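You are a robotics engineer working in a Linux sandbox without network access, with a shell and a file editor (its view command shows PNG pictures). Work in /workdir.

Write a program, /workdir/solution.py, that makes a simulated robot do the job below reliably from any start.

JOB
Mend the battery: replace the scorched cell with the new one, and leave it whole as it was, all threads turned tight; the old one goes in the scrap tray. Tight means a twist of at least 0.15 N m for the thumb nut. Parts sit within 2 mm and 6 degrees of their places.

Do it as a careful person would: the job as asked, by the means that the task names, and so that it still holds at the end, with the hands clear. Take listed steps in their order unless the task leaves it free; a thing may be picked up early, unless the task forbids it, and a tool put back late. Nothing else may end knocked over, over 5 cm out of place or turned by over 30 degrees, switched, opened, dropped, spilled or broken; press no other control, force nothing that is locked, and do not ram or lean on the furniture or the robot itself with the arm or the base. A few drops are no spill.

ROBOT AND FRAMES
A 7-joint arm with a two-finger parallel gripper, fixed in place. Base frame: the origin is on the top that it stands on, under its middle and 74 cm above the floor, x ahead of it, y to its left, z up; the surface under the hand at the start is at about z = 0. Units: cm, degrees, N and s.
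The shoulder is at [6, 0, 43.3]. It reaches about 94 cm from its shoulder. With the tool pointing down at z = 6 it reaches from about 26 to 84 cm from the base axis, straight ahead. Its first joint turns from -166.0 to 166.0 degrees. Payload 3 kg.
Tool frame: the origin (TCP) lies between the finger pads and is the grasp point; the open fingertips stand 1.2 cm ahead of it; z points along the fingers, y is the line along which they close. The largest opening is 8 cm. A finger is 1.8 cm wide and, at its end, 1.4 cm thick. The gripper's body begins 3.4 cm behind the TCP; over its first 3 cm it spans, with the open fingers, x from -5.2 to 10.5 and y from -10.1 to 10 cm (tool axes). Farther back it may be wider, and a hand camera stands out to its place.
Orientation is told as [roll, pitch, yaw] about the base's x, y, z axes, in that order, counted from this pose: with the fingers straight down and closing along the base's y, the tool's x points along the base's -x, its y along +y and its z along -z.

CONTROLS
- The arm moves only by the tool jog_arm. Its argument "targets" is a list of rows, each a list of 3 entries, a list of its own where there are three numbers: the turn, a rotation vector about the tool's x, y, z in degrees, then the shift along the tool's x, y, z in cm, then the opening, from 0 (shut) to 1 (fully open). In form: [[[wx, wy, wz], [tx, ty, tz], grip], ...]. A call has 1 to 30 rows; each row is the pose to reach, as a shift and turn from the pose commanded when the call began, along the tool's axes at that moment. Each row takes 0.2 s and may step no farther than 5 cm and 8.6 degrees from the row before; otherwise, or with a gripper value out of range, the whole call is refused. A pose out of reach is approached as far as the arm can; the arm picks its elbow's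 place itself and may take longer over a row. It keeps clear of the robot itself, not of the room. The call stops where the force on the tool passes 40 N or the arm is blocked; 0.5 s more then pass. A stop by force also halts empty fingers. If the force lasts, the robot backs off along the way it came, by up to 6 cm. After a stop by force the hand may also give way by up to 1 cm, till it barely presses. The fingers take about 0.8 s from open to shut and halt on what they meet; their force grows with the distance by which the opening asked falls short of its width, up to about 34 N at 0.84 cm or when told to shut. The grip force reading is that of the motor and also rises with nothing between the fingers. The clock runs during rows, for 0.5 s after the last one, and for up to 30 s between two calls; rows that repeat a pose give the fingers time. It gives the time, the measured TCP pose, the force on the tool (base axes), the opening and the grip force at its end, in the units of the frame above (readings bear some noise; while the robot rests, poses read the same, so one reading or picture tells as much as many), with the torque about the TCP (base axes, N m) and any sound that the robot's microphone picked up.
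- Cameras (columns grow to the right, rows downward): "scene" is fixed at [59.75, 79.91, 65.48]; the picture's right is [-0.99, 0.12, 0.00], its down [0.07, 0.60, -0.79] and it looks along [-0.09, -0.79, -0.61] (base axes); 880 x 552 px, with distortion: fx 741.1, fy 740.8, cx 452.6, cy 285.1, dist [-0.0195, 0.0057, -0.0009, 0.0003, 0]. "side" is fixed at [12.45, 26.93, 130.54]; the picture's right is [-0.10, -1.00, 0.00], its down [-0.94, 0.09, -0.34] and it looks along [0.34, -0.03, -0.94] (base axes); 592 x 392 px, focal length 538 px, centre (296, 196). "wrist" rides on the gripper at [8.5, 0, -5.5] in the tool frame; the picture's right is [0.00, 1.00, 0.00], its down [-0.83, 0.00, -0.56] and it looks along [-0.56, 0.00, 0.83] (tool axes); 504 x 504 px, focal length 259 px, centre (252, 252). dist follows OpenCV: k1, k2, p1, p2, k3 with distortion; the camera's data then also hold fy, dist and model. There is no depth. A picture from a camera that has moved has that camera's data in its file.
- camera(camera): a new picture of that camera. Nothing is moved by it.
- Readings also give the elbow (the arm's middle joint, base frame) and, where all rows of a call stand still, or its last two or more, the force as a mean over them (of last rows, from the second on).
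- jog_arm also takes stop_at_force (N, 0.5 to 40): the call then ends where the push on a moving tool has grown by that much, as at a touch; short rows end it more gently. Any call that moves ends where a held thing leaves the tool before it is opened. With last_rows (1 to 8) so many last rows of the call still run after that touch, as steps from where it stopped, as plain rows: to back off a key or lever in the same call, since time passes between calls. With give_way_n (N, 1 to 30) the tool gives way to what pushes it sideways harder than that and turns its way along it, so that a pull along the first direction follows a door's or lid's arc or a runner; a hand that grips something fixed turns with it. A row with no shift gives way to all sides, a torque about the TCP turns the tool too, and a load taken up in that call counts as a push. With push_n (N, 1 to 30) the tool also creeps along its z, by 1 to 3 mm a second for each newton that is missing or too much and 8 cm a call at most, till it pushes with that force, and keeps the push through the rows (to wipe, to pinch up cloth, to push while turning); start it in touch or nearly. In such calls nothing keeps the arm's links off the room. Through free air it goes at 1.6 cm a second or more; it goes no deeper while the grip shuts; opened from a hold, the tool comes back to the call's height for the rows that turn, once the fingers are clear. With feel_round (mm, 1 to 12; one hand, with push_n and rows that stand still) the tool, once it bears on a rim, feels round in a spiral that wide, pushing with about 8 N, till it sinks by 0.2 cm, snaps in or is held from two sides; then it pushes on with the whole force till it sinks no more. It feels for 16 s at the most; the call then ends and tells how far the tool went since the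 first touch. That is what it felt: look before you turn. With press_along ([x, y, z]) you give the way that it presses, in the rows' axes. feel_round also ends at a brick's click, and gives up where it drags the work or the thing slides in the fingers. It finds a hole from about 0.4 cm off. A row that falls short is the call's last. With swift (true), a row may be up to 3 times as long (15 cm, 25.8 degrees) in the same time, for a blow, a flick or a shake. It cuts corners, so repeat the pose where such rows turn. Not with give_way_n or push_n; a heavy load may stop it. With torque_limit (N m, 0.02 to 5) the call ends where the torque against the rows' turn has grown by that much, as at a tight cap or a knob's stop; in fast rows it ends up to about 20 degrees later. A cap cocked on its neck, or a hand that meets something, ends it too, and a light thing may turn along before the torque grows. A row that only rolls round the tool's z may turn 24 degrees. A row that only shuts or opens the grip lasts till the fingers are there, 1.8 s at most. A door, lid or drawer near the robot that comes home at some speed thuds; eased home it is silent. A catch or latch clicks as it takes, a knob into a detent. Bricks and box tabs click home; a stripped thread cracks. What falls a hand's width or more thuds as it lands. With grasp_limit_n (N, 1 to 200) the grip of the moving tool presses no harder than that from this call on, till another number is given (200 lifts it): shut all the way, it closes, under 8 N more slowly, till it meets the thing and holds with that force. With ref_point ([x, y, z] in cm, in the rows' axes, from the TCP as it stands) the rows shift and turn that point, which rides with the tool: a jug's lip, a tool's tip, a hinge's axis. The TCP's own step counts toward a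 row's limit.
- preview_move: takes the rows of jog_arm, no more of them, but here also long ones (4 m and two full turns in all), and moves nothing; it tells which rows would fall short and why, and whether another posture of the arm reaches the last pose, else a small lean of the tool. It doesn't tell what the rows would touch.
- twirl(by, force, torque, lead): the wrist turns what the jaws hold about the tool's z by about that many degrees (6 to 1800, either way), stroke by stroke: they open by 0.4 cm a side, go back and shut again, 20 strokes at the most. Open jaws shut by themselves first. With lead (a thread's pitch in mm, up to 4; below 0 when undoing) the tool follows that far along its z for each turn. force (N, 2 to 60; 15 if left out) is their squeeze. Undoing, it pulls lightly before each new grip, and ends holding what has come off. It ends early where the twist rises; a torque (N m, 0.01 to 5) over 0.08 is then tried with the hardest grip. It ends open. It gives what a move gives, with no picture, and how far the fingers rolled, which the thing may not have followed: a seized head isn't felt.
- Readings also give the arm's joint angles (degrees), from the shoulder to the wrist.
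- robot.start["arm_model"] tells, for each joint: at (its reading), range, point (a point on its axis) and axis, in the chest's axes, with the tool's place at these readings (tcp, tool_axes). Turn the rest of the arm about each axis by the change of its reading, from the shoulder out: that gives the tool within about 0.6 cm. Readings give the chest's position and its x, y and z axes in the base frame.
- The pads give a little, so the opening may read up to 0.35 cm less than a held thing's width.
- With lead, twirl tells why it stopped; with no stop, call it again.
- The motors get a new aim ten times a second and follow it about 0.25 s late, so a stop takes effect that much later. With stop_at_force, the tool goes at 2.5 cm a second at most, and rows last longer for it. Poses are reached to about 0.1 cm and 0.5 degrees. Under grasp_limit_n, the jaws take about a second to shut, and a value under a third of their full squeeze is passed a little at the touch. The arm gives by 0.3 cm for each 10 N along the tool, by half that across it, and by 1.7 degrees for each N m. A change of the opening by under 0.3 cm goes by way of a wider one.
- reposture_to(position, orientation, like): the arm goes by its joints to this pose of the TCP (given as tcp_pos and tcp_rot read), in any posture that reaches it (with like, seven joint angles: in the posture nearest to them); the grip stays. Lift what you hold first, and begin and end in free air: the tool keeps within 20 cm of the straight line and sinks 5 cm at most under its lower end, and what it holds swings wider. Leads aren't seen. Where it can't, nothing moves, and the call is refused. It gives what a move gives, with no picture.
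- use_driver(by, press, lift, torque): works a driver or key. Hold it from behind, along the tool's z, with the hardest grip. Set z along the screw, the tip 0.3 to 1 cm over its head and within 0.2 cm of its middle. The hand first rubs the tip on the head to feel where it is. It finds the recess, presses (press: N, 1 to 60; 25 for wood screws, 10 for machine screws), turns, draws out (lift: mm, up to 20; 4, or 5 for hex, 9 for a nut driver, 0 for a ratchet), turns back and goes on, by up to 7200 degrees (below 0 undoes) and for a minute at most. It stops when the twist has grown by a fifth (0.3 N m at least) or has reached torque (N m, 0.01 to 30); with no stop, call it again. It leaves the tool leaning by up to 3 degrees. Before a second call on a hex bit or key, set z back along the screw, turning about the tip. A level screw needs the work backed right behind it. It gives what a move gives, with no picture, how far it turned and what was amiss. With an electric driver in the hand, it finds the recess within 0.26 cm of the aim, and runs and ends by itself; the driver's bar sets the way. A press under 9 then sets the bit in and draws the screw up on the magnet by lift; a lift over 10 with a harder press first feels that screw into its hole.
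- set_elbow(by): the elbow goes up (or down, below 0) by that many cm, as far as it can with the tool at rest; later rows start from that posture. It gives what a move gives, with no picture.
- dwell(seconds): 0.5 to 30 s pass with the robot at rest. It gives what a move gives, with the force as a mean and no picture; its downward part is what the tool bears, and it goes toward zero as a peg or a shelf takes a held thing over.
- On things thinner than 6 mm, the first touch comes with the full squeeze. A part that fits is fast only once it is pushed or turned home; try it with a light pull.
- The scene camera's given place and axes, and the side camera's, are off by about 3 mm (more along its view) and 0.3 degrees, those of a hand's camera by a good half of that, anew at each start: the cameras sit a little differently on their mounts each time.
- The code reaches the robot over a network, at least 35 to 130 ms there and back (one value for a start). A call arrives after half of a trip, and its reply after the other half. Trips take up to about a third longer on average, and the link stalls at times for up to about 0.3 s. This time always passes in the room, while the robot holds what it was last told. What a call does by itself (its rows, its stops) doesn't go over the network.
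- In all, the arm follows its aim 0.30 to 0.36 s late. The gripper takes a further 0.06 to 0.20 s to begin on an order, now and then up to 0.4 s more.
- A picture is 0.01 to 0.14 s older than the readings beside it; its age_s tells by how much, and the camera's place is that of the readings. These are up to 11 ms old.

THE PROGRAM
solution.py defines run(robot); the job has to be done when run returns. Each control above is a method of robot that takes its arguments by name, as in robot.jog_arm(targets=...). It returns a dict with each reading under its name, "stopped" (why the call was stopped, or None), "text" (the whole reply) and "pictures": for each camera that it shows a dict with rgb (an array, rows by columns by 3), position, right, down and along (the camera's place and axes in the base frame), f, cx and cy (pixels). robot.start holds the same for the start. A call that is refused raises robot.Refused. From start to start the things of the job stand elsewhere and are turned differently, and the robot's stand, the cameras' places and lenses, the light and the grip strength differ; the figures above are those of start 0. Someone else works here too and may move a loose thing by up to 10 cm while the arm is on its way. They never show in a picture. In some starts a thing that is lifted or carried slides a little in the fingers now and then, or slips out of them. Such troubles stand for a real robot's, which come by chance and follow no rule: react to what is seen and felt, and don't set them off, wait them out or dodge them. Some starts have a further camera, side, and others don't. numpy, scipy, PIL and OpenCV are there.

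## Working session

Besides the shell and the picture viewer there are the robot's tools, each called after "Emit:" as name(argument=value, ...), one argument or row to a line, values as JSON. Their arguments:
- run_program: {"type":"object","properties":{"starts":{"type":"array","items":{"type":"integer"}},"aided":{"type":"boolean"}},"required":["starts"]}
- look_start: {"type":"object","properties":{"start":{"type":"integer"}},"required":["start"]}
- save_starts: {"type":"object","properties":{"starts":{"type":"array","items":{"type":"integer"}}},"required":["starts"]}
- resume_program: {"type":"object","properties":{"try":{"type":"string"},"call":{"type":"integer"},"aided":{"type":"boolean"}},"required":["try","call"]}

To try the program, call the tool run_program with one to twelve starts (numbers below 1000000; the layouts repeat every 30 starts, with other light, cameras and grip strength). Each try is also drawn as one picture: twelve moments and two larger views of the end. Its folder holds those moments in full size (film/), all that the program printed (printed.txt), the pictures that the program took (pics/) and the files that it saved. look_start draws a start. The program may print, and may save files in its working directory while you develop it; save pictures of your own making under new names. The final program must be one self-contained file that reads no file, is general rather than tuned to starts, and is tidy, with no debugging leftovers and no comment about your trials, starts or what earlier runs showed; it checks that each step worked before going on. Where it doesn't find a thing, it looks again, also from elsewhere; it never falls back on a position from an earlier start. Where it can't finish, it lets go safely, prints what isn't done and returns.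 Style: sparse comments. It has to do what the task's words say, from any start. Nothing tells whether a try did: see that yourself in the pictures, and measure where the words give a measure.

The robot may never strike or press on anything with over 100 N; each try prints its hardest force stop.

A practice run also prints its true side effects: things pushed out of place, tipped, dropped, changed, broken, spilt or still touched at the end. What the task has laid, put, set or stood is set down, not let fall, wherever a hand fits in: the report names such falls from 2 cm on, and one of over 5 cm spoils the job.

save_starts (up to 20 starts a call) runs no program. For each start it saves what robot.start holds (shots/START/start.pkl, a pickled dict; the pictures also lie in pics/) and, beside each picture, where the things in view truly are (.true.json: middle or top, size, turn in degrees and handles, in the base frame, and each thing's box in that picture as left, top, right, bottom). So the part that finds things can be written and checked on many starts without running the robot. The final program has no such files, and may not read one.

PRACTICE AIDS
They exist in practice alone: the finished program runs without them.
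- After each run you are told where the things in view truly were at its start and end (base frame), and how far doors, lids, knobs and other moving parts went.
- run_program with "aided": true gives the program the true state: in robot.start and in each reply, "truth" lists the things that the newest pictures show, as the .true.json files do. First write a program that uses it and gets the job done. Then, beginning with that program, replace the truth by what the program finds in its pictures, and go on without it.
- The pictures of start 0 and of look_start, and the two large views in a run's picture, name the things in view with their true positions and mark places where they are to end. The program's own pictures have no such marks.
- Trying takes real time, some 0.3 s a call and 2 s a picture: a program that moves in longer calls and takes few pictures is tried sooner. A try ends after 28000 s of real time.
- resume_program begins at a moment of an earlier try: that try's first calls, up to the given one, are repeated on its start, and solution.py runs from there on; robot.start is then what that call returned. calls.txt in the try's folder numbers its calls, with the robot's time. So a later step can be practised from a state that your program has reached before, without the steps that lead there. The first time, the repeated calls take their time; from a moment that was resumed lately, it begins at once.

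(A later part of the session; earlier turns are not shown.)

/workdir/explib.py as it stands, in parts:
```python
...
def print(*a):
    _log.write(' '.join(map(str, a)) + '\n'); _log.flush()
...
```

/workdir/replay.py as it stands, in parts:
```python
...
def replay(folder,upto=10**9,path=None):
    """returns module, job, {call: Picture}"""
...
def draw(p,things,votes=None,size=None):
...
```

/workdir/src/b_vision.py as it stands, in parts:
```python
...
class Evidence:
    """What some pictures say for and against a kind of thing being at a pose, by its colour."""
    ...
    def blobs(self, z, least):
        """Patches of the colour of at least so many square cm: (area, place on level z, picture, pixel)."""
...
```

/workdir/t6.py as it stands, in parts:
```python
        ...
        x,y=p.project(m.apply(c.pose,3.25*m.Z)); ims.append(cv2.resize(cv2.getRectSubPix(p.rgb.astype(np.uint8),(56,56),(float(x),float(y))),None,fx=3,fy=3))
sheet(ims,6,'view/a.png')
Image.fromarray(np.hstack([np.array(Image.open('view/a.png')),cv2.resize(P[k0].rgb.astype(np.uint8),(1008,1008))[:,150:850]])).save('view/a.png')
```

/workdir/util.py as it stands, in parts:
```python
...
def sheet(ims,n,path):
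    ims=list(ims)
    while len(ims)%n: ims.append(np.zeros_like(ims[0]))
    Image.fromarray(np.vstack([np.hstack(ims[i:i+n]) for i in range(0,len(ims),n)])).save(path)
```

```bash
cd /workdir && cat held.py replay.py util.py; for s in 0 2 4 7 10 11 12 13 14 15 16 17; do echo "== $s"; grep -n -E '!!|SLID|CHANGED|FOUND|END' runs/015_start$s/log.txt | cut -c1-220; done
```

```text
import json,sys,numpy as np
from scipy.spatial.transform import Rotation as R
np.set_printoptions(precision=2,suppress=True,linewidth=200)
for f in sys.argv[1:]:
    print('==',f); st=None; last=None
    for i,l in enumerate(open(f+'/replies.txt')):
        n,k,d=json.loads(l)
        if 'tcp_pos' in d: st=d
        if 'heard' in d: print(i,'heard',d['heard'])
        if st['gripper_force']<10 or st['opening']<0.3: last=None; continue
        if n=='camera' and k['camera']=='wrist' and 'truth' in d:
            t=d['truth']; t=t['things'] if isinstance(t,dict) else t
            M=R.from_euler('xyz',st['tcp_rot'],degrees=True).as_matrix()@np.diag([-1,1,-1])
            c=[(np.linalg.norm(np.array(q['centre'])-st['tcp_pos']),q) for q in t if 'centre' in q and q['name']!='battery cell']
            if not c: continue
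            dd,q=min(c,key=lambda a:a[0])
            if dd>5: continue
            v=np.r_[M.T@(np.array(q['centre'])-st['tcp_pos']),st['opening']]
            if last is None or abs(v-last).max()>0.13: print(i,'grip ' if last is None else '  SLID',q['name'],v,'tilt',q['tilt'],st['tcp_rot'],'gf',st['gripper_force']); last=v
import json,glob,os,sys,numpy as np,cv2,types
from util import *
class Stop(BaseException): pass
class Fake:
    class Refused(Exception): pass
    def __init__(s,folder,upto=10**9):
        s.R=[json.loads(l) for l in open(folder+'/replies.txt')]; s.upto=upto
        s.files={c:sorted(glob.glob(f'{folder}/pics/*_{c}.png'),key=lambda p:int(os.path.basename(p).split('_')[0])) for c in('wrist','scene','side')}
        s.idx={c:0 for c in s.files}; s.n=0; s.path={}; s.start=s.reply(0)
    def reply(s,i):
        d=dict(s.R[i][2]); d['pictures']={}
        for c,(pos,age,chk) in d.pop('pics').items():
            for j in range(s.idx[c],len(s.files[c])):
                p=loadpic(s.files[c][j])
                if int(p['rgb'].astype(np.int64).sum())==chk: s.idx[c]=j; break
            else: raise RuntimeError(f'no picture for call {i} {c}')
            p['position']=np.array(pos); d['pictures'][c]=p; s.path[i,c]=s.files[c][j]
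        return d
    def __getattr__(s,name):
        def f(**k):
            s.n+=1
            if s.n>s.upto or s.n>=len(s.R): raise Stop()
            if s.R[s.n][0]!=name or (name=='camera' and s.R[s.n][1]!=k): print('DIVERGED at',s.n,name,s.R[s.n][0]); raise Stop()
            return s.reply(s.n)
        return f
def module(path='solution.py'):
    os.environ['DEVLOG']='/tmp/replay_log.txt'; os.environ['DEVJ']='/dev/null'
    m=types.ModuleType('sol'); exec(compile(open(path).read(),path,'exec'),m.__dict__); return m
def replay(folder,upto=10**9,path=None):
    """returns module, job, {call: Picture}"""
    m=module(path or folder+'/solution.py'); r=Fake(folder,upto); J=[]
    class Lazy(dict):
        def __getitem__(d,k):
            f,po,w,sc=dict.__getitem__(d,k); p=m.Picture(loadpic(f),sc); p.pose=po; p.white=w; return p
    P=Lazy()
    old=m.Bench.look
    def look(self,*a,**k):
        p=old(self,*a,**k); P[r.n]=(r.path[r.n,r.R[r.n][1]['camera']],p.pose,p.white,p.screens); return p
    m.Bench.look=look
    oi=m.Job.__init__
    def init(self,*a): J.append(self); oi(self,*a)
    m.Job.__init__=init
    try: m.run(r)
    except Stop: pass
    return m,J[0],P
def draw(p,things,votes=None,size=None):
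    im=np.clip(p.rgb,0,255).astype(np.uint8).copy()
    if votes is not None:
        im[votes>0]=(im[votes>0]*0.3+np.array([255,0,255])*0.7).astype(np.uint8); im[votes==0]//=2
    for t in things:
        for o in p.outlines(t): cv2.polylines(im,[np.round(o*16).astype(np.int32)],True,(0,255,0) if t.kind not in('hand','arm') else (255,255,0),1,cv2.LINE_AA,4)
    if size:
        k=size/max(im.shape[:2]); im=cv2.resize(im,None,fx=k,fy=k,interpolation=cv2.INTER_AREA); o=np.zeros((size,size,3),np.uint8); o[:im.shape[0],:im.shape[1]]=im[:size,:size]; im=o
    return im
import json,glob,pickle,numpy as np,cv2
from PIL import Image
def truth(s):
    T={}
    for f in glob.glob(f'shots/{s}/pics/*.true.json'):
        for t in json.load(open(f))['things']:
            if 'centre' in t: T[(t['name'],tuple(t['centre']))]=t
    o={}
    for k,t in T.items(): o.setdefault(k[0],[]).append(t)
    return o
def start(s): return pickle.load(open(f'shots/{s}/start.pkl','rb'))
def proj(c,P):
    P=np.asarray(P,float)-c['position'];z=P@np.asarray(c['along']);x=P@np.asarray(c['right'])/z;y=P@np.asarray(c['down'])/z
    if c.get('dist') is not None:
        k1,k2,p1,p2,k3=c['dist'];r=x*x+y*y;g=1+r*(k1+r*(k2+r*k3))
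        x,y=x*g+2*p1*x*y+p2*(r+2*x*x),y*g+p1*(r+2*y*y)+2*p2*x*y
    return np.stack([c['f']*x+c['cx'],c.get('fy',c['f'])*y+c['cy']],-1)
def loadpic(p):
    c=json.load(open(p.replace('.png','.json')))
    for k in('position','right','down','along'):c[k]=np.array(c[k],float)
    c['rgb']=np.array(Image.open(p).convert('RGB'));return c
def sheet(ims,n,path):
    ims=list(ims)
    while len(ims)%n: ims.append(np.zeros_like(ims[0]))
    Image.fromarray(np.vstack([np.hstack(ims[i:i+n]) for i in range(0,len(ims),n)])).save(path)
== 0
45:   # recheck CHANGED tray [44.34  2.57  2.7 ] yaw 44.9 up [0. 0. 1.]; new cell [63.28 29.59  4.65] yaw 44.9 up [0. 0. 1.] lost [] cpu 0.5
82:   # check_load SLID nut [51.95  8.82 12.29] yaw -164.4 up [0.01 0.01 1.  ] in hand [-0.02 -0.01  0.78] [-0.01  0.43  0.  ] cpu 0.2
238:   # check_load SLID plate [42.37 18.41  1.59] yaw 44.7 up [-0.  0.  1.] in hand [-0.06 -0.03  1.43] [ 0.21 -0.51  0.  ] cpu 0.4
267:   # check_load SLID old cell [56.23 21.72 12.08] yaw 45.0 up [0.05 0.05 1.  ] in hand [-0.16 -0.02  3.38] [ 0.19  4.49 -0.  ] cpu 0.2
289:   # check_load SLID old cell [43.51  1.87  3.49] yaw -104.8 up [-0.24 -0.92  0.31] in hand [-0.12 -0.06  3.58] [ 0.26  8.37 -0.  ] cpu 0.2
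313:   # search FOUND old cell [43.68  2.02  2.31] yaw -105.6 up [0.27 0.96 0.  ] cpu 1.5
434:   # check_load SLID plate [42.33 18.38  3.02] yaw 44.5 up [-0.01 -0.01  1.  ] in hand [-0.04 -0.03  1.46] [ 0.26 -0.66  0.  ] cpu 0.5
593:   # check_load SLID nut [49.97 27.81  2.68] yaw 105.9 up [ 0.01 -0.01  1.  ] in hand [-0.03 -0.02  1.68] [-0.01  0.52  0.  ] cpu 0.3
619:END cpu 29.217753634
== 2
45:   # recheck CHANGED tray [48.05 -0.93  2.7 ] yaw 46.3 up [0. 0. 1.]; new cell [71.67 32.75  4.65] yaw 45.0 up [0. 0. 1.] lost [] cpu 0.5
82:   # check_load SLID nut [47.16 13.74 12.35] yaw -155.2 up [0.01 0.01 1.  ] in hand [ 0.08 -0.05  0.72] [-0.07  0.32  0.  ] cpu 0.3
145:   # check_load SLID nut [56.68 29.71  2.19] yaw 115.4 up [-0.01  0.01  1.  ] in hand [0.05 0.03 0.71] [ 0.05 -0.53  0.  ] cpu 0.2
172:   # check_load SLID cover [59.7  18.08 15.54] yaw 45.5 up [0. 0. 1.] in hand [ 0.01 -0.04  2.29] [ 0.01  0.04 -0.  ] cpu 0.3
231:   # check_load SLID plate [63.06 31.8  11.65] yaw -45.0 up [ 0.   -0.01  1.  ] in hand [-0.03  0.04  1.39] [-0.02 -0.14  0.  ] cpu 0.4
235:   !! Setback it slipped out of the fingers
261:   # search FOUND plate [62.91 31.92  1.53] yaw -44.7 up [-0. -0.  1.] cpu 4.4
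287:   # check_load SLID old cell [59.98 18.26 12.07] yaw 45.0 up [0.07 0.07 1.  ] in hand [-0.2  -0.01  3.47] [ 0.12  5.63 -0.  ] cpu 0.2
299:   # check_load SLID old cell [47.32 -1.61 11.45] yaw -104.4 up [-0.22 -0.91  0.35] in hand [0.07 0.   3.55] [ 0.09  7.05 -0.  ] cpu 0.2
311:   # check_load SLID old cell [47.23 -1.87  3.8 ] yaw -103.7 up [-0.21 -0.89  0.41] in hand [0.12 0.03 3.39] [ 0.09  4.93 -0.  ] cpu 0.2
335:   # search FOUND old cell [47.13 -1.78  2.82] yaw -13.1 up [ 0.25  0.97 -0.02] cpu 1.4
424:   # check_load SLID plate [59.83 18.02 13.24] yaw 45.5 up [-0.01 -0.01  1.  ] in hand [-0.01 -0.03  1.46] [ 0.02 -0.78  0.  ] cpu 0.5
571:   # check_load SLID nut [56.71 29.68  3.62] yaw 115.4 up [ 0.02 -0.01  1.  ] in hand [ 0.05 -0.05  0.77] [-0.05  1.04  0.  ] cpu 0.3
597:END cpu 33.350627094
== 4
46:   # recheck CHANGED tray [44.35 10.89  2.7 ] yaw 33.8 up [0. 0. 1.]; new cell [56.21 21.55  0.  ] yaw 45.1 up [0. 0. 1.] lost ['new cell'] cpu 0.8
65:   # search FOUND new cell [50.37 22.01  4.65] yaw 60.1 up [-0.  0.  1.] cpu 1.4
102:   # check_load SLID nut [55.5   8.04 12.29] yaw -74.1 up [-0.  0.  1.] in hand [0.06 0.04 0.72] [ 0.07 -0.55  0.  ] cpu 0.3
249:   # check_load SLID plate [68.99 25.77 11.65] yaw -45.0 up [ 0.01 -0.    1.  ] in hand [-0.01 -0.03  1.34] [ 0.04 -0.05  0.  ] cpu 0.4
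287:   # check_load SLID old cell [56.24 21.74 12.2 ] yaw 45.1 up [0.05 0.06 1.  ] in hand [-0.12  0.01  3.27] [ 0.15  4.41 -0.  ] cpu 0.2
299:   # check_load SLID old cell [44.51 10.82 11.28] yaw 154.2 up [-0.85  0.41  0.33] in hand [-0.2  -0.03  3.52] [ 0.25  7.03 -0.  ] cpu 0.2
343:   # search FOUND old cell [44.9  10.74  2.31] yaw 154.2 up [ 0.9  -0.43  0.  ] cpu 1.9
384:   # check_load SLID new cell [56.06 21.5  13.47] yaw 135.3 up [-0. -0.  1.] in hand [0.07 0.05 2.9 ] [ 0.   -0.16  0.  ] cpu 0.2
436:   # check_load SLID plate [56.14 21.59 13.18] yaw 44.7 up [ 0. -0.  1.] in hand [-0.05 -0.01  1.38] [ 0.05 -0.13  0.  ] cpu 0.5
534:   # check_load SLID nut [55.44  8.12  3.64] yaw -74.1 up [0.01 0.01 1.  ] in hand [ 0.13 -0.03  0.71] [-0.03  0.81  0.  ] cpu 0.3
598:   # check_load SLID nut [60.27 34.22  3.64] yaw -164.1 up [0.01 0.01 1.  ] in hand [0.04 0.03 0.63] [ 0.01  0.45 -0.  ] cpu 0.3
636:END cpu 32.171779589
== 7
46:   # recheck CHANGED tray [48.05  6.2   2.7 ] yaw 45.1 up [0. 0. 1.]; new cell [68.32 42.    4.65] yaw 45.1 up [0. 0. 1.] lost [] cpu 0.4
86:   # check_load SLID nut [47.14 20.81 12.26] yaw -164.4 up [0.01 0.02 1.  ] in hand [ 0.07 -0.02  0.7 ] [-0.07  1.46  0.  ] cpu 0.3
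141:   # check_load SLID nut [56.09 34.35 12.32] yaw 115.5 up [ 0.01 -0.01  1.  ] in hand [0.08 0.02 0.7 ] [ 0.    0.66 -0.  ] cpu 0.2
178:   # check_load SLID cover [59.65 24.97 15.48] yaw 45.3 up [0. 0. 1.] in hand [0.02 0.05 2.33] [-0.19  0.19  0.  ] cpu 0.3
274:   # check_load SLID old cell [59.88 25.24 11.99] yaw 45.2 up [0.06 0.06 1.  ] in hand [-0.2  -0.    3.44] [-0.07  4.33  0.  ] cpu 0.2
285:   # check_load SLID old cell [48.07  6.16 10.54] yaw 15.5 up [0.78 0.22 0.58] in hand [-0.1  -0.01  3.49] [ 0.11  5.7  -0.  ] cpu 0.2
304:   # check_load SLID old cell [47.18  5.4   4.3 ] yaw 45.2 up [0.58 0.57 0.59] in hand [0.09 0.03 3.33] [-0.09  6.71  0.  ] cpu 0.2
327:   # search FOUND old cell [46.88  4.98  2.77] yaw 133.5 up [0.71 0.7  0.  ] cpu 1.2
371:   # check_load SLID new cell [59.77 25.13 13.32] yaw 45.2 up [0.05 0.04 1.  ] in hand [0.06 0.01 3.22] [-0.33  3.6   0.  ] cpu 0.2
462:   !! Setback it does not go in
475:   # check_load SLID new cell [59.4  25.01 12.48] yaw 45.0 up [-0.04 -0.04  1.  ] in hand [ 0.21 -0.02  3.3 ] [-0.25  0.62  0.  ] cpu 0.2
486:   # check_load SLID new cell [54.56 30.62  9.43] yaw 45.4 up [0.03 0.01 1.  ] in hand [-0.05  0.03  3.62] [-0.63  1.65  0.  ] cpu 0.2
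589:   # check_load SLID plate [59.73 25.13 13.29] yaw 44.9 up [-0.01 -0.01  1.  ] in hand [-0.03  0.01  1.41] [-0.01 -1.11  0.  ] cpu 0.5
706:   # check_load SLID nut [55.26 20.64 13.92] yaw -164.4 up [0. 0. 1.] in hand [0.1  0.02 0.69] [ 0.02  0.48 -0.  ] cpu 0.3
747:   # check_load SLID nut [55.13 35.23  3.56] yaw 115.5 up [ 0.02 -0.    1.  ] in hand [ 0.12 -0.    0.72] [-0.02  0.78  0.  ] cpu 0.3
756:   # check_load SLID nut [64.24 29.44 13.89] yaw 175.1 up [-0. -0.  1.] in hand [ 0.12 -0.03  0.67] [-0.09  0.74  0.  ] cpu 0.3
774:   # check_load SLID nut [64.16 29.42 12.51] yaw 175.1 up [0.01 0.   1.  ] in hand [ 0.11 -0.01  0.71] [-0.09  1.07  0.  ] cpu 0.3
799:END cpu 34.662115219
== 10
45:   # recheck CHANGED tray [62.25 13.49  2.7 ] yaw 60.0 up [0. 0. 1.]; new cell [78.26 37.01  4.65] yaw 45.0 up [0. 0. 1.] lost [] cpu 0.6
82:   # check_load SLID nut [46.87 20.85 12.39] yaw -164.5 up [0.01 0.01 1.  ] in hand [0.06 0.01 0.7 ] [ 0.    0.66 -0.  ] cpu 0.3
124:   # check_load SLID nut [63.96 29.6  13.67] yaw 45.0 up [-0.01 -0.    1.  ] in hand [ 0.07 -0.03  0.65] [-0.03  0.38  0.  ] cpu 0.2
135:   # check_load SLID nut [63.9  37.88 12.27] yaw -153.9 up [-0.01 -0.    1.  ] in hand [0.1  0.02 0.67] [ 0.07 -0.16  0.  ] cpu 0.3
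223:   # check_load SLID plate [59.52 25.1  12.51] yaw 45.0 up [-0.01  0.    1.  ] in hand [ 0.01 -0.01  1.35] [ 0.01 -0.58  0.  ] cpu 0.4
271:   # check_load SLID old cell [59.74 25.1  12.07] yaw 45.0 up [0.07 0.07 0.99] in hand [-0.09  0.01  3.35] [ 0.1   5.74 -0.  ] cpu 0.2
314:   # search FOUND old cell [62.41 13.62  4.65] yaw 58.7 up [ 0. -0.  1.] cpu 1.3
403:   # check_load SLID plate [59.64 25.05 12.85] yaw 44.6 up [ 0. -0.  1.] in hand [-0.04 -0.01  1.74] [-0.04 -0.38  0.  ] cpu 0.4
516:   # check_load SLID nut [55.27 20.78 14.05] yaw -164.5 up [0.01 0.01 1.  ] in hand [ 0.18 -0.01  0.69] [-0.03  0.63  0.  ] cpu 0.3
588:END cpu 28.224742327
== 11
45:   # recheck CHANGED tray [44.43  9.58  2.7 ] yaw 46.3 up [0. 0. 1.]; new cell [67.34 40.28  4.65] yaw 45.1 up [0. 0. 1.] lost [] cpu 0.8
92:   # check_load SLID nut [43.55 24.43  2.12] yaw -164.8 up [0.01 0.01 1.  ] in hand [ 0.11 -0.04  0.73] [-0.05  0.66  0.  ] cpu 0.3
123:   # check_load SLID nut [60.57 33.14 13.63] yaw 45.1 up [-0.  0.  1.] in hand [ 0.05 -0.02  0.73] [-0.06  0.16  0.  ] cpu 0.3
135:   # check_load SLID nut [52.97 40.29 12.41] yaw 105.9 up [ 0.01 -0.    1.  ] in hand [0.1  0.02 0.67] [ 0.02  0.58 -0.  ] cpu 0.3
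147:   # check_load SLID nut [53.05 40.26  2.32] yaw 105.4 up [-0.01  0.01  1.  ] in hand [ 0.02 -0.    0.67] [ 0.03 -0.01  0.  ] cpu 0.3
225:   # check_load SLID plate [56.05 28.63 12.54] yaw 45.4 up [-0.   -0.01  1.  ] in hand [-0.08 -0.    1.35] [ 0.14 -0.22  0.  ] cpu 0.4
273:   # check_load SLID old cell [56.43 28.94 12.57] yaw 45.0 up [-0.08 -0.07  0.99] in hand [-0.25  0.    2.91] [ 0.35 -6.43  0.  ] cpu 0.2
295:   # check_load SLID old cell [43.22  7.31  4.02] yaw 136.6 up [-0.66  0.61  0.43] in hand [0.23 0.   3.38] [ 0.71  5.17 -0.  ] cpu 0.2
319:   # search FOUND old cell [43.84  7.08  2.68] yaw 41.0 up [ 0.73 -0.68 -0.03] cpu 1.4
320:   !! Failure the hand cannot get at the old cell
324:END cpu 20.516626582
== 12
45:   # recheck CHANGED tray [60.23 18.18  2.7 ] yaw 56.2 up [0. 0. 1.]; new cell [65.99 42.04  4.65] yaw 45.0 up [0. 0. 1.] lost [] cpu 1.0
82:   # check_load SLID nut [43.49 24.49 12.24] yaw -165.8 up [-0. -0.  1.] in hand [0.12 0.04 0.71] [ 0.05 -0.32  0.  ] cpu 0.3
94:   # check_load SLID nut [43.49 24.4   2.09] yaw -165.8 up [-0. -0.  1.] in hand [0.15 0.03 0.75] [ 0.06 -0.37  0.  ] cpu 0.3
219:   # check_load SLID plate [56.12 28.73 12.49] yaw 45.2 up [-0.01 -0.01  1.  ] in hand [-0.02  0.04  1.46] [ 0.16 -0.77  0.  ] cpu 0.4
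230:   # check_load SLID plate [48.   14.18 11.64] yaw -44.8 up [ 0.   -0.01  1.  ] in hand [0.02 0.   1.44] [ 0.05 -0.32  0.  ] cpu 0.4
268:   # check_load SLID old cell [56.21 28.67 12.07] yaw 45.0 up [0.07 0.08 0.99] in hand [-0.03  0.02  3.43] [ 0.28  6.01 -0.  ] cpu 0.2
320:   # search FOUND old cell [60.32 18.42  4.99] yaw 87.3 up [-0.01 -0.    1.  ] cpu 2.2
363:   # check_load SLID new cell [56.24 28.49 13.53] yaw 45.5 up [-0.  0.  1.] in hand [-0.01 -0.04  2.99] [ 0.04  0.35 -0.  ] cpu 0.2
586:END cpu 30.461835698
== 13
46:   # recheck CHANGED tray [37.34  2.63  2.7 ] yaw 46.2 up [0. 0. 1.]; new cell [50.96  9.94  4.65] yaw 45.0 up [0. 0. 1.] lost [] cpu 0.5
77:   !! Setback the arm did not get to its place
93:   !! Setback the arm did not get to its place
109:   !! Setback the arm did not get to its place
117:   # check_load SLID nut [40.4  27.45 15.99] yaw 95.7 up [ 0.02 -0.02  1.  ] in hand [ 0.05 -0.    0.72] [-0.01  0.44  0.  ] cpu 0.3
126:   !! Setback the arm did not get to its place
142:   !! Setback the arm did not get to its place
157:   !! Setback the arm did not get to its place
172:   !! Setback the arm did not get to its place
187:   !! Setback the arm did not get to its place
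188:   !! Failure the arm did not get to its place
193:END cpu 11.335600151
== 14
46:   # recheck CHANGED tray [40.93 13.3   2.7 ] yaw 45.0 up [0. 0. 1.]; new cell [52.8  42.69  4.65] yaw 45.0 up [0. 0. 1.] lost [] cpu 0.5
74:   # check_load SLID nut [48.21 27.68 13.48] yaw 45.1 up [-0.01  0.    1.  ] in hand [0.1  0.01 0.68] [ 0.05  0.81 -0.  ] cpu 0.3
95:   # check_load SLID nut [39.98 27.82  2.1 ] yaw -174.2 up [0.   0.01 1.  ] in hand [0.02 0.04 0.77] [ 0.17  0.96 -0.  ] cpu 0.3
124:   # check_load SLID nut [56.93 36.73 13.45] yaw 44.9 up [-0.   -0.01  1.  ] in hand [0.09 0.02 0.71] [ 0.03  0.8  -0.  ] cpu 0.3
135:   # check_load SLID nut [65.32 36.52 12.38] yaw -163.8 up [0.01 0.01 1.  ] in hand [0.11 0.07 0.7 ] [ 0.11  1.16 -0.  ] cpu 0.2
233:   # check_load SLID plate [54.18 50.56 11.54] yaw 45.3 up [ 0.   -0.01  1.  ] in hand [-0.01  0.04  1.39] [-0.22 -0.4   0.  ] cpu 0.4
273:   # check_load SLID old cell [52.78 32.43 12.1 ] yaw 45.0 up [0.04 0.05 1.  ] in hand [-0.34 -0.01  3.43] [ 0.09  3.4  -0.  ] cpu 0.2
294:   # check_load SLID old cell [40.71 13.26  4.12] yaw 14.6 up [0.81 0.23 0.54] in hand [-0.1  -0.05  3.45] [ 0.57  8.16 -0.  ] cpu 0.2
307:   !! Setback the arm did not get to its place
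316:   !! Setback the arm did not get to its place
325:   !! Setback the arm did not get to its place
334:   !! Setback the arm did not get to its place
343:   !! Setback the arm did not get to its place
352:   !! Setback the arm did not get to its place
361:   !! Setback the arm did not get to its place
370:   !! Setback the arm did not get to its place
371:   !! Failure the arm did not get to its place
375:END cpu 19.011730855
== 15
46:   # recheck CHANGED tray [33.87 -0.93  2.7 ] yaw 46.4 up [0. 0. 1.]; new cell [56.31 19.64  4.65] yaw 45.1 up [0. 0. 1.] lost [] cpu 0.4
76:   !! Setback it slipped out of the fingers
103:   # search FOUND nut [41.92 21.54  2.11] yaw -44.7 up [ 0.  0. -1.] cpu 3.1
104:   !! Failure the hand cannot get at the nut
108:END cpu 10.821149983
== 16
54:   !! Failure the battery was not found
58:END cpu 1.320821276
== 17
45:   # recheck CHANGED tray [40.88 -7.97  2.7 ] yaw 46.2 up [0. 0. 1.]; new cell [68.59 27.23  4.65] yaw 45.0 up [0. 0. 1.] lost [] cpu 0.4
130:   # check_load SLID nut [55.83 24.58 12.29] yaw -154.2 up [-0. -0.  1.] in hand [ 0.04 -0.01  0.71] [-0.03 -0.23  0.  ] cpu 0.3
219:   # check_load SLID plate [52.74 10.95 12.52] yaw 45.2 up [-0. -0.  1.] in hand [0.01 0.02 1.41] [ 0.15 -0.26  0.  ] cpu 0.4
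239:   # check_load SLID plate [66.48 14.08  1.6 ] yaw -44.9 up [ 0. -0.  1.] in hand [-0.02 -0.01  1.37] [ 0.09 -0.15  0.  ] cpu 0.4
268:   # check_load SLID old cell [52.75 11.08 12.82] yaw 45.0 up [-0.08 -0.1   0.99] in hand [-0.16  0.05  2.7 ] [-0.38 -6.99  0.  ] cpu 0.2
280:   # check_load SLID old cell [41.06 -7.31 11.17] yaw -103.6 up [-0.21 -0.89  0.41] in hand [-0.09  0.06  3.45] [ 0.01  5.79 -0.  ] cpu 0.2
292:   # check_load SLID old cell [40.81 -7.9   3.75] yaw -104.3 up [-0.23 -0.9   0.38] in hand [-0.11  0.02  3.51] [-0.18  5.84  0.  ] cpu 0.2
316:   # search FOUND old cell [40.59 -7.76  2.82] yaw -13.3 up [ 0.26  0.97 -0.02] cpu 1.5
401:   # check_load SLID plate [66.29 13.91  3.13] yaw -45.0 up [-0.01 -0.    1.  ] in hand [-0.01 -0.01  1.35] [-0.19 -0.12  0.  ] cpu 0.4
410:   # check_load SLID plate [52.54 10.87 13.06] yaw 45.4 up [-0.   -0.01  1.  ] in hand [ 0.03 -0.    1.64] [-0.15 -0.46  0.  ] cpu 0.4
453:   # check_load SLID cover [44.55 21.93  6.08] yaw 44.8 up [0. 0. 1.] in hand [ 0.04 -0.02  2.28] [-0.08  0.21  0.  ] cpu 0.3
462:   # check_load SLID cover [52.55 10.86 16.48] yaw 45.2 up [0. 0. 1.] in hand [0.02 0.01 2.3 ] [-0.02  0.15  0.  ] cpu 0.3
511:   !! Setback it slipped out of the fingers
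538:   # search FOUND nut [49.63 -2.65  2.11] yaw -148.2 up [0. 0. 1.] cpu 3.4
573:   !! Setback it slipped out of the fingers
598:   # search FOUND nut [49.85 -3.09  2.54] yaw 125.6 up [-0.58  0.81 -0.  ] cpu 3.2
670:   # check_load SLID nut [48.91 -2.42  4.06] yaw -133.5 up [0.69 0.73 0.01] in hand [ 0.32 -0.02  0.48] [-0.04 89.38  0.  ] cpu 0.3
673:   !! Setback it slipped out of the fingers
700:   # search FOUND nut [50.11 -1.48  2.11] yaw -116.1 up [0. 0. 1.] cpu 3.7
744:   # check_load SLID nut [48.01  6.54 13.97] yaw -131.0 up [0.01 0.01 1.  ] in hand [ 0.12 -0.02  0.62] [-0.02  0.92  0.  ] cpu 0.3
758:   # check_load SLID nut [48.4   6.49 12.57] yaw -131.0 up [-0.  0.  1.] in hand [0.09 0.   0.58] [ 0.02  0.93 -0.  ] cpu 0.3
811:   # check_load SLID nut [56.97 15.04 13.87] yaw -154.7 up [0.01 0.01 1.  ] in hand [ 0.12 -0.    0.71] [-0.01  0.63  0.  ] cpu 0.3
836:END cpu 46.302311866
```

```bash
cd /workdir && ls runs/015_start16 runs/015_start16/pics | head -60; cat runs/015_start16/log.txt | cut -c1-200; ls shots | head -40
```

```text
runs/015_start16:
calls.txt
film
film.png
log.txt
pics
printed.txt
replies.txt
solution.py

runs/015_start16/pics:
000_scene.json
000_scene.png
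000_side.json
000_side.png
000_wrist.json
000_wrist.png
003_scene.json
003_scene.png
004_side.json
004_side.png
005_wrist.json
005_wrist.png
007_wrist.json
007_wrist.png
011_scene.json
011_scene.png
012_side.json
012_side.png
013_wrist.json
013_wrist.png
016_wrist.json
016_wrist.png
020_scene.json
020_scene.png
021_side.json
021_side.png
022_wrist.json
022_wrist.png
026_wrist.json
026_wrist.png
030_scene.json
030_scene.png
031_side.json
031_side.png
032_wrist.json
032_wrist.png
036_wrist.json
036_wrist.png
040_scene.json
040_scene.png
041_side.json
041_side.png
042_wrist.json
042_wrist.png
046_wrist.json
046_wrist.png
050_scene.json
050_scene.png
051_side.json
1 survey/survey/find_pack/jaws jog_a t 1.0 [20.73, 39.16, 32.25] [0.0, 0.0, 0.0] op 7.98 Fz -0.2 j5 [0.6, 42.1] 
2 survey/survey/find_pack/move jog_a t 2.5 [20.72, 39.05, 33.05] [0.0, 0.0, 0.0] op 7.98 Fz 0.2 j5 [0.6, 43.4] 
3 survey/survey/find_pack/look_on/look scene
   TRUTH new cell [71.8, 44.1, 4.7] yaw -8.0 tilt 0
   TRUTH pack cover [59.7, 25.1, 7.0] yaw -135.0 tilt 0
   TRUTH thumb nut [64.1, 29.5, 11.0] yaw -135.0 tilt 0
   TRUTH thumb nut [55.4, 20.7, 11.0] yaw -135.0 tilt 0
4 survey/survey/find_pack/look_on/look side
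5 survey/survey/find_pack/look wrist
6 survey/survey/find_pack/look_from/travel/move jog_a t 6.2 [56.33, 21.39, 33.08] [0.1, 0.1, 45.2] op 7.98 Fz 1.2 j5 [4.1, 47.8] 
7 survey/survey/find_pack/look_from/look wrist
   TRUTH cell holder [59.7, 25.1, 6.3] yaw -135.0 tilt 0
   TRUTH scrap tray [48.1, 6.4, 2.7] yaw -135.0 tilt 0
8 survey/survey/find_pack/travel/move jog_a t 8.0 [56.32, 21.43, 40.28] [0.0, 0.1, 45.2] op 7.98 Fz 0.5 j5 [0.8, 57.6] 
9 survey/survey/find_pack/travel/move jog_a t 10.2 [45.35, 14.47, 40.32] [0.1, 0.0, 20.0] op 7.98 Fz -0.4 j5 [-10.2, 56.6] 
10 survey/survey/find_pack/look_on/look scene
11 survey/survey/find_pack/look_on/look side
12 survey/survey/find_pack/look wrist
13 survey/survey/find_pack/look_from/travel/move jog_a t 12.6 [55.87, 21.56, 40.33] [0.0, 0.3, 44.6] op 7.98 Fz -0.2 j5 [0.5, 57.7] 
14 survey/survey/find_pack/look_from/travel/move jog_a t 14.4 [55.83, 21.6, 32.91] [0.0, 0.3, 44.6] op 7.98 Fz 0.6 j5 [4.1, 47.5] 
15 survey/survey/find_pack/look_from/look wrist
16 survey/survey/find_pack/travel/move jog_a t 16.2 [55.75, 21.5, 40.4] [0.0, 0.2, 44.6] op 7.98 Fz 0.1 j5 [0.3, 57.7] 
17 survey/survey/find_pack/travel/move jog_a t 19.8 [43.96, -17.9, 40.27] [-0.1, 0.2, -25.0] op 7.98 Fz 1.0 j5 [-20.0, 58.8] 
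18 survey/survey/find_pack/look_on/look scene
19 survey/survey/find_pack/look_on/look side
20 survey/survey/find_pack/look wrist
21 survey/survey/find_pack/look_from/travel/move jog_a t 23.6 [56.17, 21.37, 40.27] [0.3, 0.0, 45.2] op 7.98 Fz 0.2 j5 [1.2, 57.5] 
22 survey/survey/find_pack/look_from/travel/move jog_a t 25.4 [56.21, 21.41, 32.95] [0.0, -0.1, 45.1] op 7.98 Fz -0.4 j5 [4.8, 47.2] 
23 survey/survey/find_pack/look_from/look wrist
24 survey/survey/find_pack/travel/move jog_a t 27.2 [56.28, 21.4, 40.41] [0.0, -0.1, 45.1] op 7.98 Fz -0.8 j5 [0.8, 57.5] 
25 survey/survey/find_pack/travel/move jog_a t 30.6 [23.76, 38.07, 40.16] [0.0, 0.2, 65.0] op 7.98 Fz -0.2 j5 [-2.2, 55.8] 
26 survey/survey/find_pack/look_on/look scene
27 survey/survey/find_pack/look_on/look side
28 survey/survey/find_pack/look wrist
29 survey/survey/find_pack/look_from/travel/move jog_a t 34.4 [56.22, 21.25, 40.36] [0.0, 0.3, 45.2] op 7.98 Fz -0.2 j5 [0.7, 57.9] 
30 survey/survey/find_pack/look_from/travel/move jog_a t 36.1 [56.38, 21.25, 33.0] [0.0, 0.3, 45.2] op 7.98 Fz 0.4 j5 [4.4, 47.9] 
31 survey/survey/find_pack/look_from/look wrist
32 survey/survey/find_pack/travel/move jog_a t 38.0 [56.12, 21.28, 40.33] [-0.1, 0.0, 45.2] op 7.98 Fz -0.7 j5 [0.5, 57.4] 
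33 survey/survey/find_pack/travel/move jog_a t 42.9 [20.48, -39.45, 40.37] [0.0, 0.0, -70.1] op 7.98 Fz -0.4 j5 [-33.4, 64.6] 
34 survey/survey/find_pack/look_on/look scene
35 survey/survey/find_pack/look_on/look side
36 survey/survey/find_pack/look wrist
37 survey/survey/find_pack/look_from/travel/move jog_a t 48.2 [56.14, 21.31, 40.18] [-0.2, 0.0, 45.0] op 7.98 Fz 0.1 j5 [0.6, 57.1] 
38 survey/survey/find_pack/look_from/travel/move jog_a t 49.9 [56.32, 21.26, 32.97] [-0.2, 0.0, 45.0] op 7.98 Fz 0.5 j5 [4.6, 47.2] 
39 survey/survey/find_pack/look_from/look wrist
40 survey/survey/find_pack/travel/move jog_a t 51.8 [56.26, 21.34, 40.3] [-0.2, -0.1, 45.0] op 7.98 Fz 0.2 j5 [0.6, 57.3] 
41 survey/survey/find_pack/travel/move jog_a t 56.5 [-8.32, 39.64, 40.3] [0.1, 0.1, 110.1] op 7.98 Fz -1.1 j5 [6.3, 56.1] 
42 survey/survey/find_pack/look_on/look scene
43 survey/survey/find_pack/look_on/look side
44 survey/survey/find_pack/look wrist
45 survey/survey/find_pack/look_from/travel/move jog_a t 61.5 [56.27, 21.36, 40.33] [-0.1, -0.2, 45.3] op 7.98 Fz 0.0 j5 [0.8, 57.3] 
46 survey/survey/find_pack/look_from/travel/move jog_a t 63.3 [56.25, 21.2, 32.97] [-0.1, -0.2, 45.3] op 7.98 Fz -0.7 j5 [4.6, 47.1] 
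47 survey/survey/find_pack/look_from/look wrist
   !! Failure the battery was not found
48 look wrist
49 look_on/look scene
50 look_on/look side
END cpu 1.320821276
0
1
10
11
12
13
14
15
16
17
18
19
2
20
21
22
23
24
25
26
27
28
29
3
4
5
6
7
8
9
```

```bash
cd /workdir && cat > t7.py <<'E'
from replay import *
m,job,P=replay('runs/015_start16',8)
p=P[7]
nuts=m.Evidence('nut',[p],[]); covers=m.Evidence('cover',[p],[])
print(p.white)
for b in nuts.blobs(11.3,0.5): print(b[0],b[1],b[3])
sheet([draw(p,[]),draw(p,[],nuts.votes[0]),draw(p,[],covers.votes[0])],3,'view/a.png')
E
python3 t7.py
```

```text
[-0.05 -0.    5.42]
3.43104821787072 [63.89 29.39 11.3 ] [253.06 257.9 ]
2.5204841835393035 [60.6   0.14 11.3 ] [25.07 23.17]
2.159563181666711 [85.61 15.75 11.3 ] [ 76.85 290.44]
1.827253717216145 [67.35  6.82 11.3 ] [ 70.73 148.24]
1.482831323674232 [72.73  7.56 11.3 ] [ 56.08 189.54]
1.2929432137111827 [82.11 13.38 11.3 ] [ 71.15 267.27]
```

View /workdir/view/a.png

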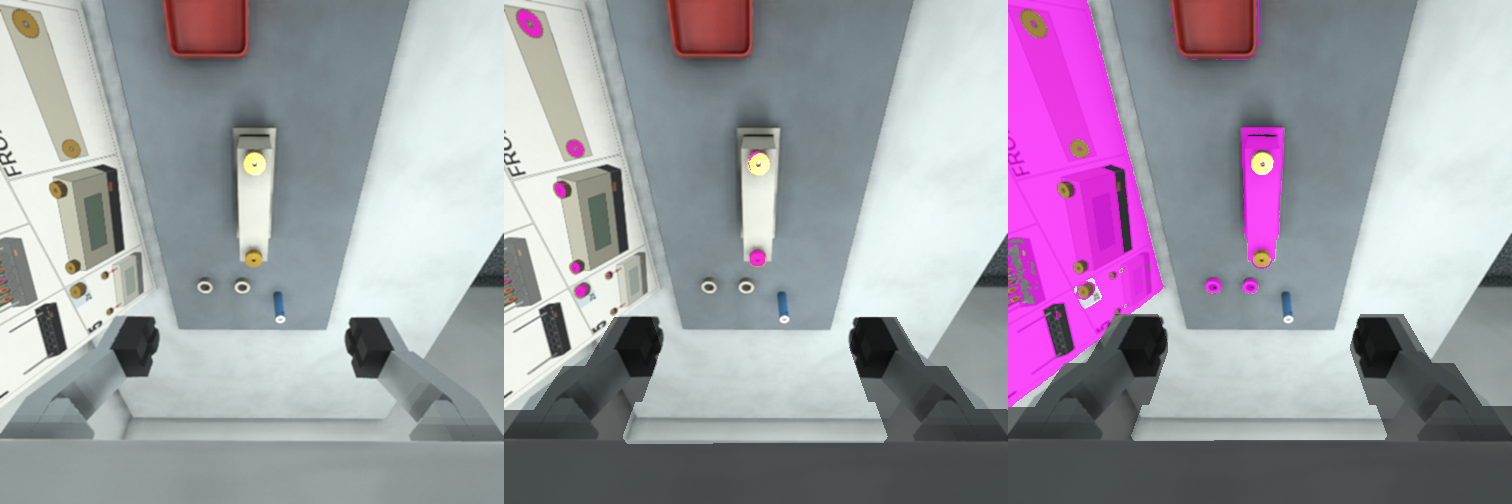

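```bash
cd /workdir && cat > t7.py <<'E'
from replay import *
m,job,P=replay('runs/015_start16',8)
p=P[7]
np.set_printoptions(precision=2,suppress=True,linewidth=200)
for x in range(244,266,3): print(p.rgb[159,x], p.tint[159,x]-p.white)
print('cover',p.rgb[200,252], p.tint[200,252]-p.white)
E
python3 t7.py; sed -n 60,80p runs/015_start13/log.txt | cut -c1-330; echo; sed -n 292,318p runs/015_start14/log.txt | cut -c1-330
```

```text
[200. 192. 128.] [ 0.08 -0.37 -0.12]
[255. 254. 133.] [ 0.05 -0.6   0.14]
[255. 255. 145.] [ 0.05 -0.55  0.14]
[255. 255. 151.] [ 0.05 -0.5   0.14]
[254. 254. 158.] [ 0.05 -0.45  0.14]
[255. 255. 173.] [ 0.05 -0.38  0.14]
[255. 255. 177.] [ 0.05 -0.34  0.14]
[212. 207. 169.] [ 0.07 -0.19 -0.05]
cover [236. 240. 228.] [ 0.03 -0.05  0.09]
51 remove/unscrew twirl t 212.5 [44.75, 17.06, 12.12] [0.4, 0.2, -95.6] op 3.44 Fz -0.4 j5 [-88.1, 51.7] fingers rolled: -900.0|strokes: 6
52 remove/unscrew twirl t 245.1 [44.72, 17.12, 12.72] [0.3, 0.3, -95.5] op 2.12 Fz 0.4 j5 [-87.3, 52.1] fingers rolled: -360.0|strokes: 3|stopped: it has come off its thread and is still held
53 remove/unscrew/take/look wrist
   TRUTH thumb nut [44.7, 17.1, 12.0] yaw -110.0 tilt 1
   . refine nut [44.76 17.32 12.12] yaw 45.0 up [-0.01 -0.03  1.  ] d [0.02 0.11 0.12] q 0.91
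   # take nut [44.73 17.21 12.  ] yaw 45.0 up [-0.01  0.    1.  ] in hand [ 0.09 -0.    0.72] [ 0.  -0.3  0. ] cpu 0.1
54 remove/unscrew/lift/<genexpr>/creep jog_a t 246.7 [44.74, 17.12, 14.23] [0.3, 0.3, -95.5] op 2.1 Fz -0.7 j5 [-85.0, 52.8] 
55 remove/park/set_down/check_load/look wrist
   TRUTH thumb nut [44.7, 17.1, 13.5] yaw -110.0 tilt 1
   . refine nut [44.78 17.32 13.63] yaw 45.0 up [-0.01 -0.03  1.  ] d [-0.  0. -0.] q 0.86
   . refine nut [44.75 17.41 13.68] yaw 44.9 up [-0.01 -0.03  1.  ] d [-0.02  0.09  0.05] q 0.88
   . refine nut [44.75 17.41 13.68] yaw 44.9 up [-0.01 -0.04  1.  ] d [-0.02  0.09  0.05] q 0.88
   . refine nut [44.75 17.41 13.68] yaw 44.9 up [-0.01 -0.04  1.  ] d [-0.02  0.1   0.05] q 0.87
56 remove/park/set_down/look scene
57 remove/park/set_down/travel/untwist jog_a t 249.5 [44.77, 17.13, 14.18] [-0.2, 0.2, 160.0] op 2.1 Fz 0.3 j5 [-82.4, 48.9] 
58 remove/park/set_down/travel/move jog_a t 254.7 [41.39, 25.07, 14.19] [0.3, 0.1, 3.6] op 2.1 Fz -0.1 j5 [-76.2, 42.3] 
59 remove/park/set_down/travel/move jog_a t 256.9 [40.5, 27.32, 14.38] [-0.1, 0.8, -41.9] op 2.1 Fz -1.3 j5 [-54.7, 25.3] out of reach, approached as far as the arm can: row 7 (row 7: joint 1, 7 at its end (1 is at the shoulder); sh
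   !! Setback the arm did not get to its place
60 recover/lift/<genexpr>/creep jog_a t 258.4 [40.48, 27.33, 15.84] [-0.1, 0.8, -42.1] op 2.1 Fz -0.2 j5 [-51.3, 26.3] 
61 recover/check_load/look wrist
   TRUTH thumb nut [40.5, 27.3, 15.1] yaw -57.0 tilt 0

   . refine old cell [40.98 13.36  4.2 ] yaw 14.6 up [0.75 0.22 0.62] d [-0.17 -0.09  0.15] q 0.87
   . refine old cell [41.26 13.44  4.55] yaw 14.6 up [0.81 0.23 0.54] d [ 0.02 -0.03 -0.63] q 0.49
   # check_load SLID old cell [40.71 13.26  4.12] yaw 14.6 up [0.81 0.23 0.54] in hand [-0.1  -0.05  3.45] [ 0.57  8.16 -0.  ] cpu 0.2
180 scrap/set_down/let_go/jaws jog_a t 584.4 [43.18, 14.06, 6.46] [-0.4, 49.4, 14.8] op 3.03 Fz -0.8 j5 [-1.3, 70.1] 
181 scrap/set_down/let_go/rise/creep jog_a t 586.1 [43.17, 13.94, 8.92] [-0.4, 49.4, 14.8] op 3.03 Fz 0.6 j5 [-1.1, 71.9] 
182 scrap/set_down/let_go/rise/move jog_a t 587.8 [43.16, 13.85, 14.49] [-0.4, 49.4, 14.8] op 3.03 Fz -0.2 j5 [-0.4, 76.8] 
183 scrap dwell t 590.4 [43.16, 13.85, 14.49] [-0.4, 49.4, 14.8] op 3.03 Fz 0.5 j5 [-0.4, 76.8] 
184 scrap/find_lost/find_lost/search/jaws jog_a t 591.9 [43.16, 13.87, 14.48] [-0.4, 49.4, 14.8] op 8.01 Fz 0.2 j5 [-0.4, 76.8] 
185 scrap/find_lost/find_lost/search/look_at/travel/move jog_a t 594.0 [43.19, 13.86, 27.94] [-0.4, 49.4, 14.7] op 8.01 Fz 0.8 j5 [1.2, 91.7] 
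186 scrap/find_lost/find_lost/search/look_at/travel/move jog_a t 597.3 [39.43, 6.36, 27.95] [0.4, 0.1, 44.7] op 8.01 Fz 0.4 j5 [1.7, 34.5] 
187 scrap/find_lost/find_lost/search/look_at/look wrist
   TRUTH scorched cell [40.3, 13.3, 2.7] yaw 107.0 tilt 90
188 scrap/find_lost/find_lost/search/look_on/look scene
189 scrap/find_lost/find_lost/search/look_on/look side
190 scrap/find_lost/find_lost/search/examine/look_at/travel/move jog_a t 602.1 [30.88, 1.81, 27.94] [0.2, 0.4, 36.3] op 8.01 Fz 0.1 j5 [77.8, 100.1] out of reach, approached as far as the arm can: row 4 (row 4: joint 2, 4 at its end (1 is at the shoulder); sh
   !! Setback the arm did not get to its place
191 recover/rise/creep jog_a t 604.0 [30.8, 1.9, 30.61] [0.2, 0.4, 36.3] op 8.01 Fz -0.3 j5 [67.1, 92.1] 
192 scrap/find_lost/find_lost/search/jaws jog_a t 604.9 [30.8, 1.9, 30.6] [0.2, 0.4, 36.3] op 8.01 Fz 0.9 j5 [67.1, 92.1] 
193 scrap/find_lost/find_lost/search/look_at/travel/move jog_a t 606.8 [39.24, 6.58, 30.67] [0.1, -0.1, 45.3] op 8.01 Fz 0.2 j5 [70.4, 84.5] 
194 scrap/find_lost/find_lost/search/look_at/travel/move jog_a t 608.3 [39.27, 6.4, 28.17] [0.1, -0.1, 45.3] op 8.01 Fz 0.1 j5 [74.5, 82.1] 
195 scrap/find_lost/find_lost/search/look_at/look wrist
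196 scrap/find_lost/find_lost/search/look_on/look scene
197 scrap/find_lost/find_lost/search/look_on/look side
198 scrap/find_lost/find_lost/search/examine/look_at/travel/move jog_a t 610.8 [30.86, 2.42, 28.3] [0.1, 0.1, 36.5] op 8.01 Fz 0.3 j5 [77.1, 100.2] out of reach, approached as far as the arm can: row 4 (row 4: joint 2, 4 at its end (1 is at the shoulder); sh
   !! Setback the arm did not get to its place
199 recover/rise/creep jog_a t 612.7 [30.97, 2.2, 30.79] [0.1, 0.1, 36.5] op 8.01 Fz 0.2 j5 [66.9, 91.7] 
200 scrap/find_lost/find_lost/search/jaws jog_a t 613.6 [30.97, 2.2, 30.78] [0.1, 0.1, 36.5] op 8.01 Fz -0.3 j5 [66.9, 91.7] 
```

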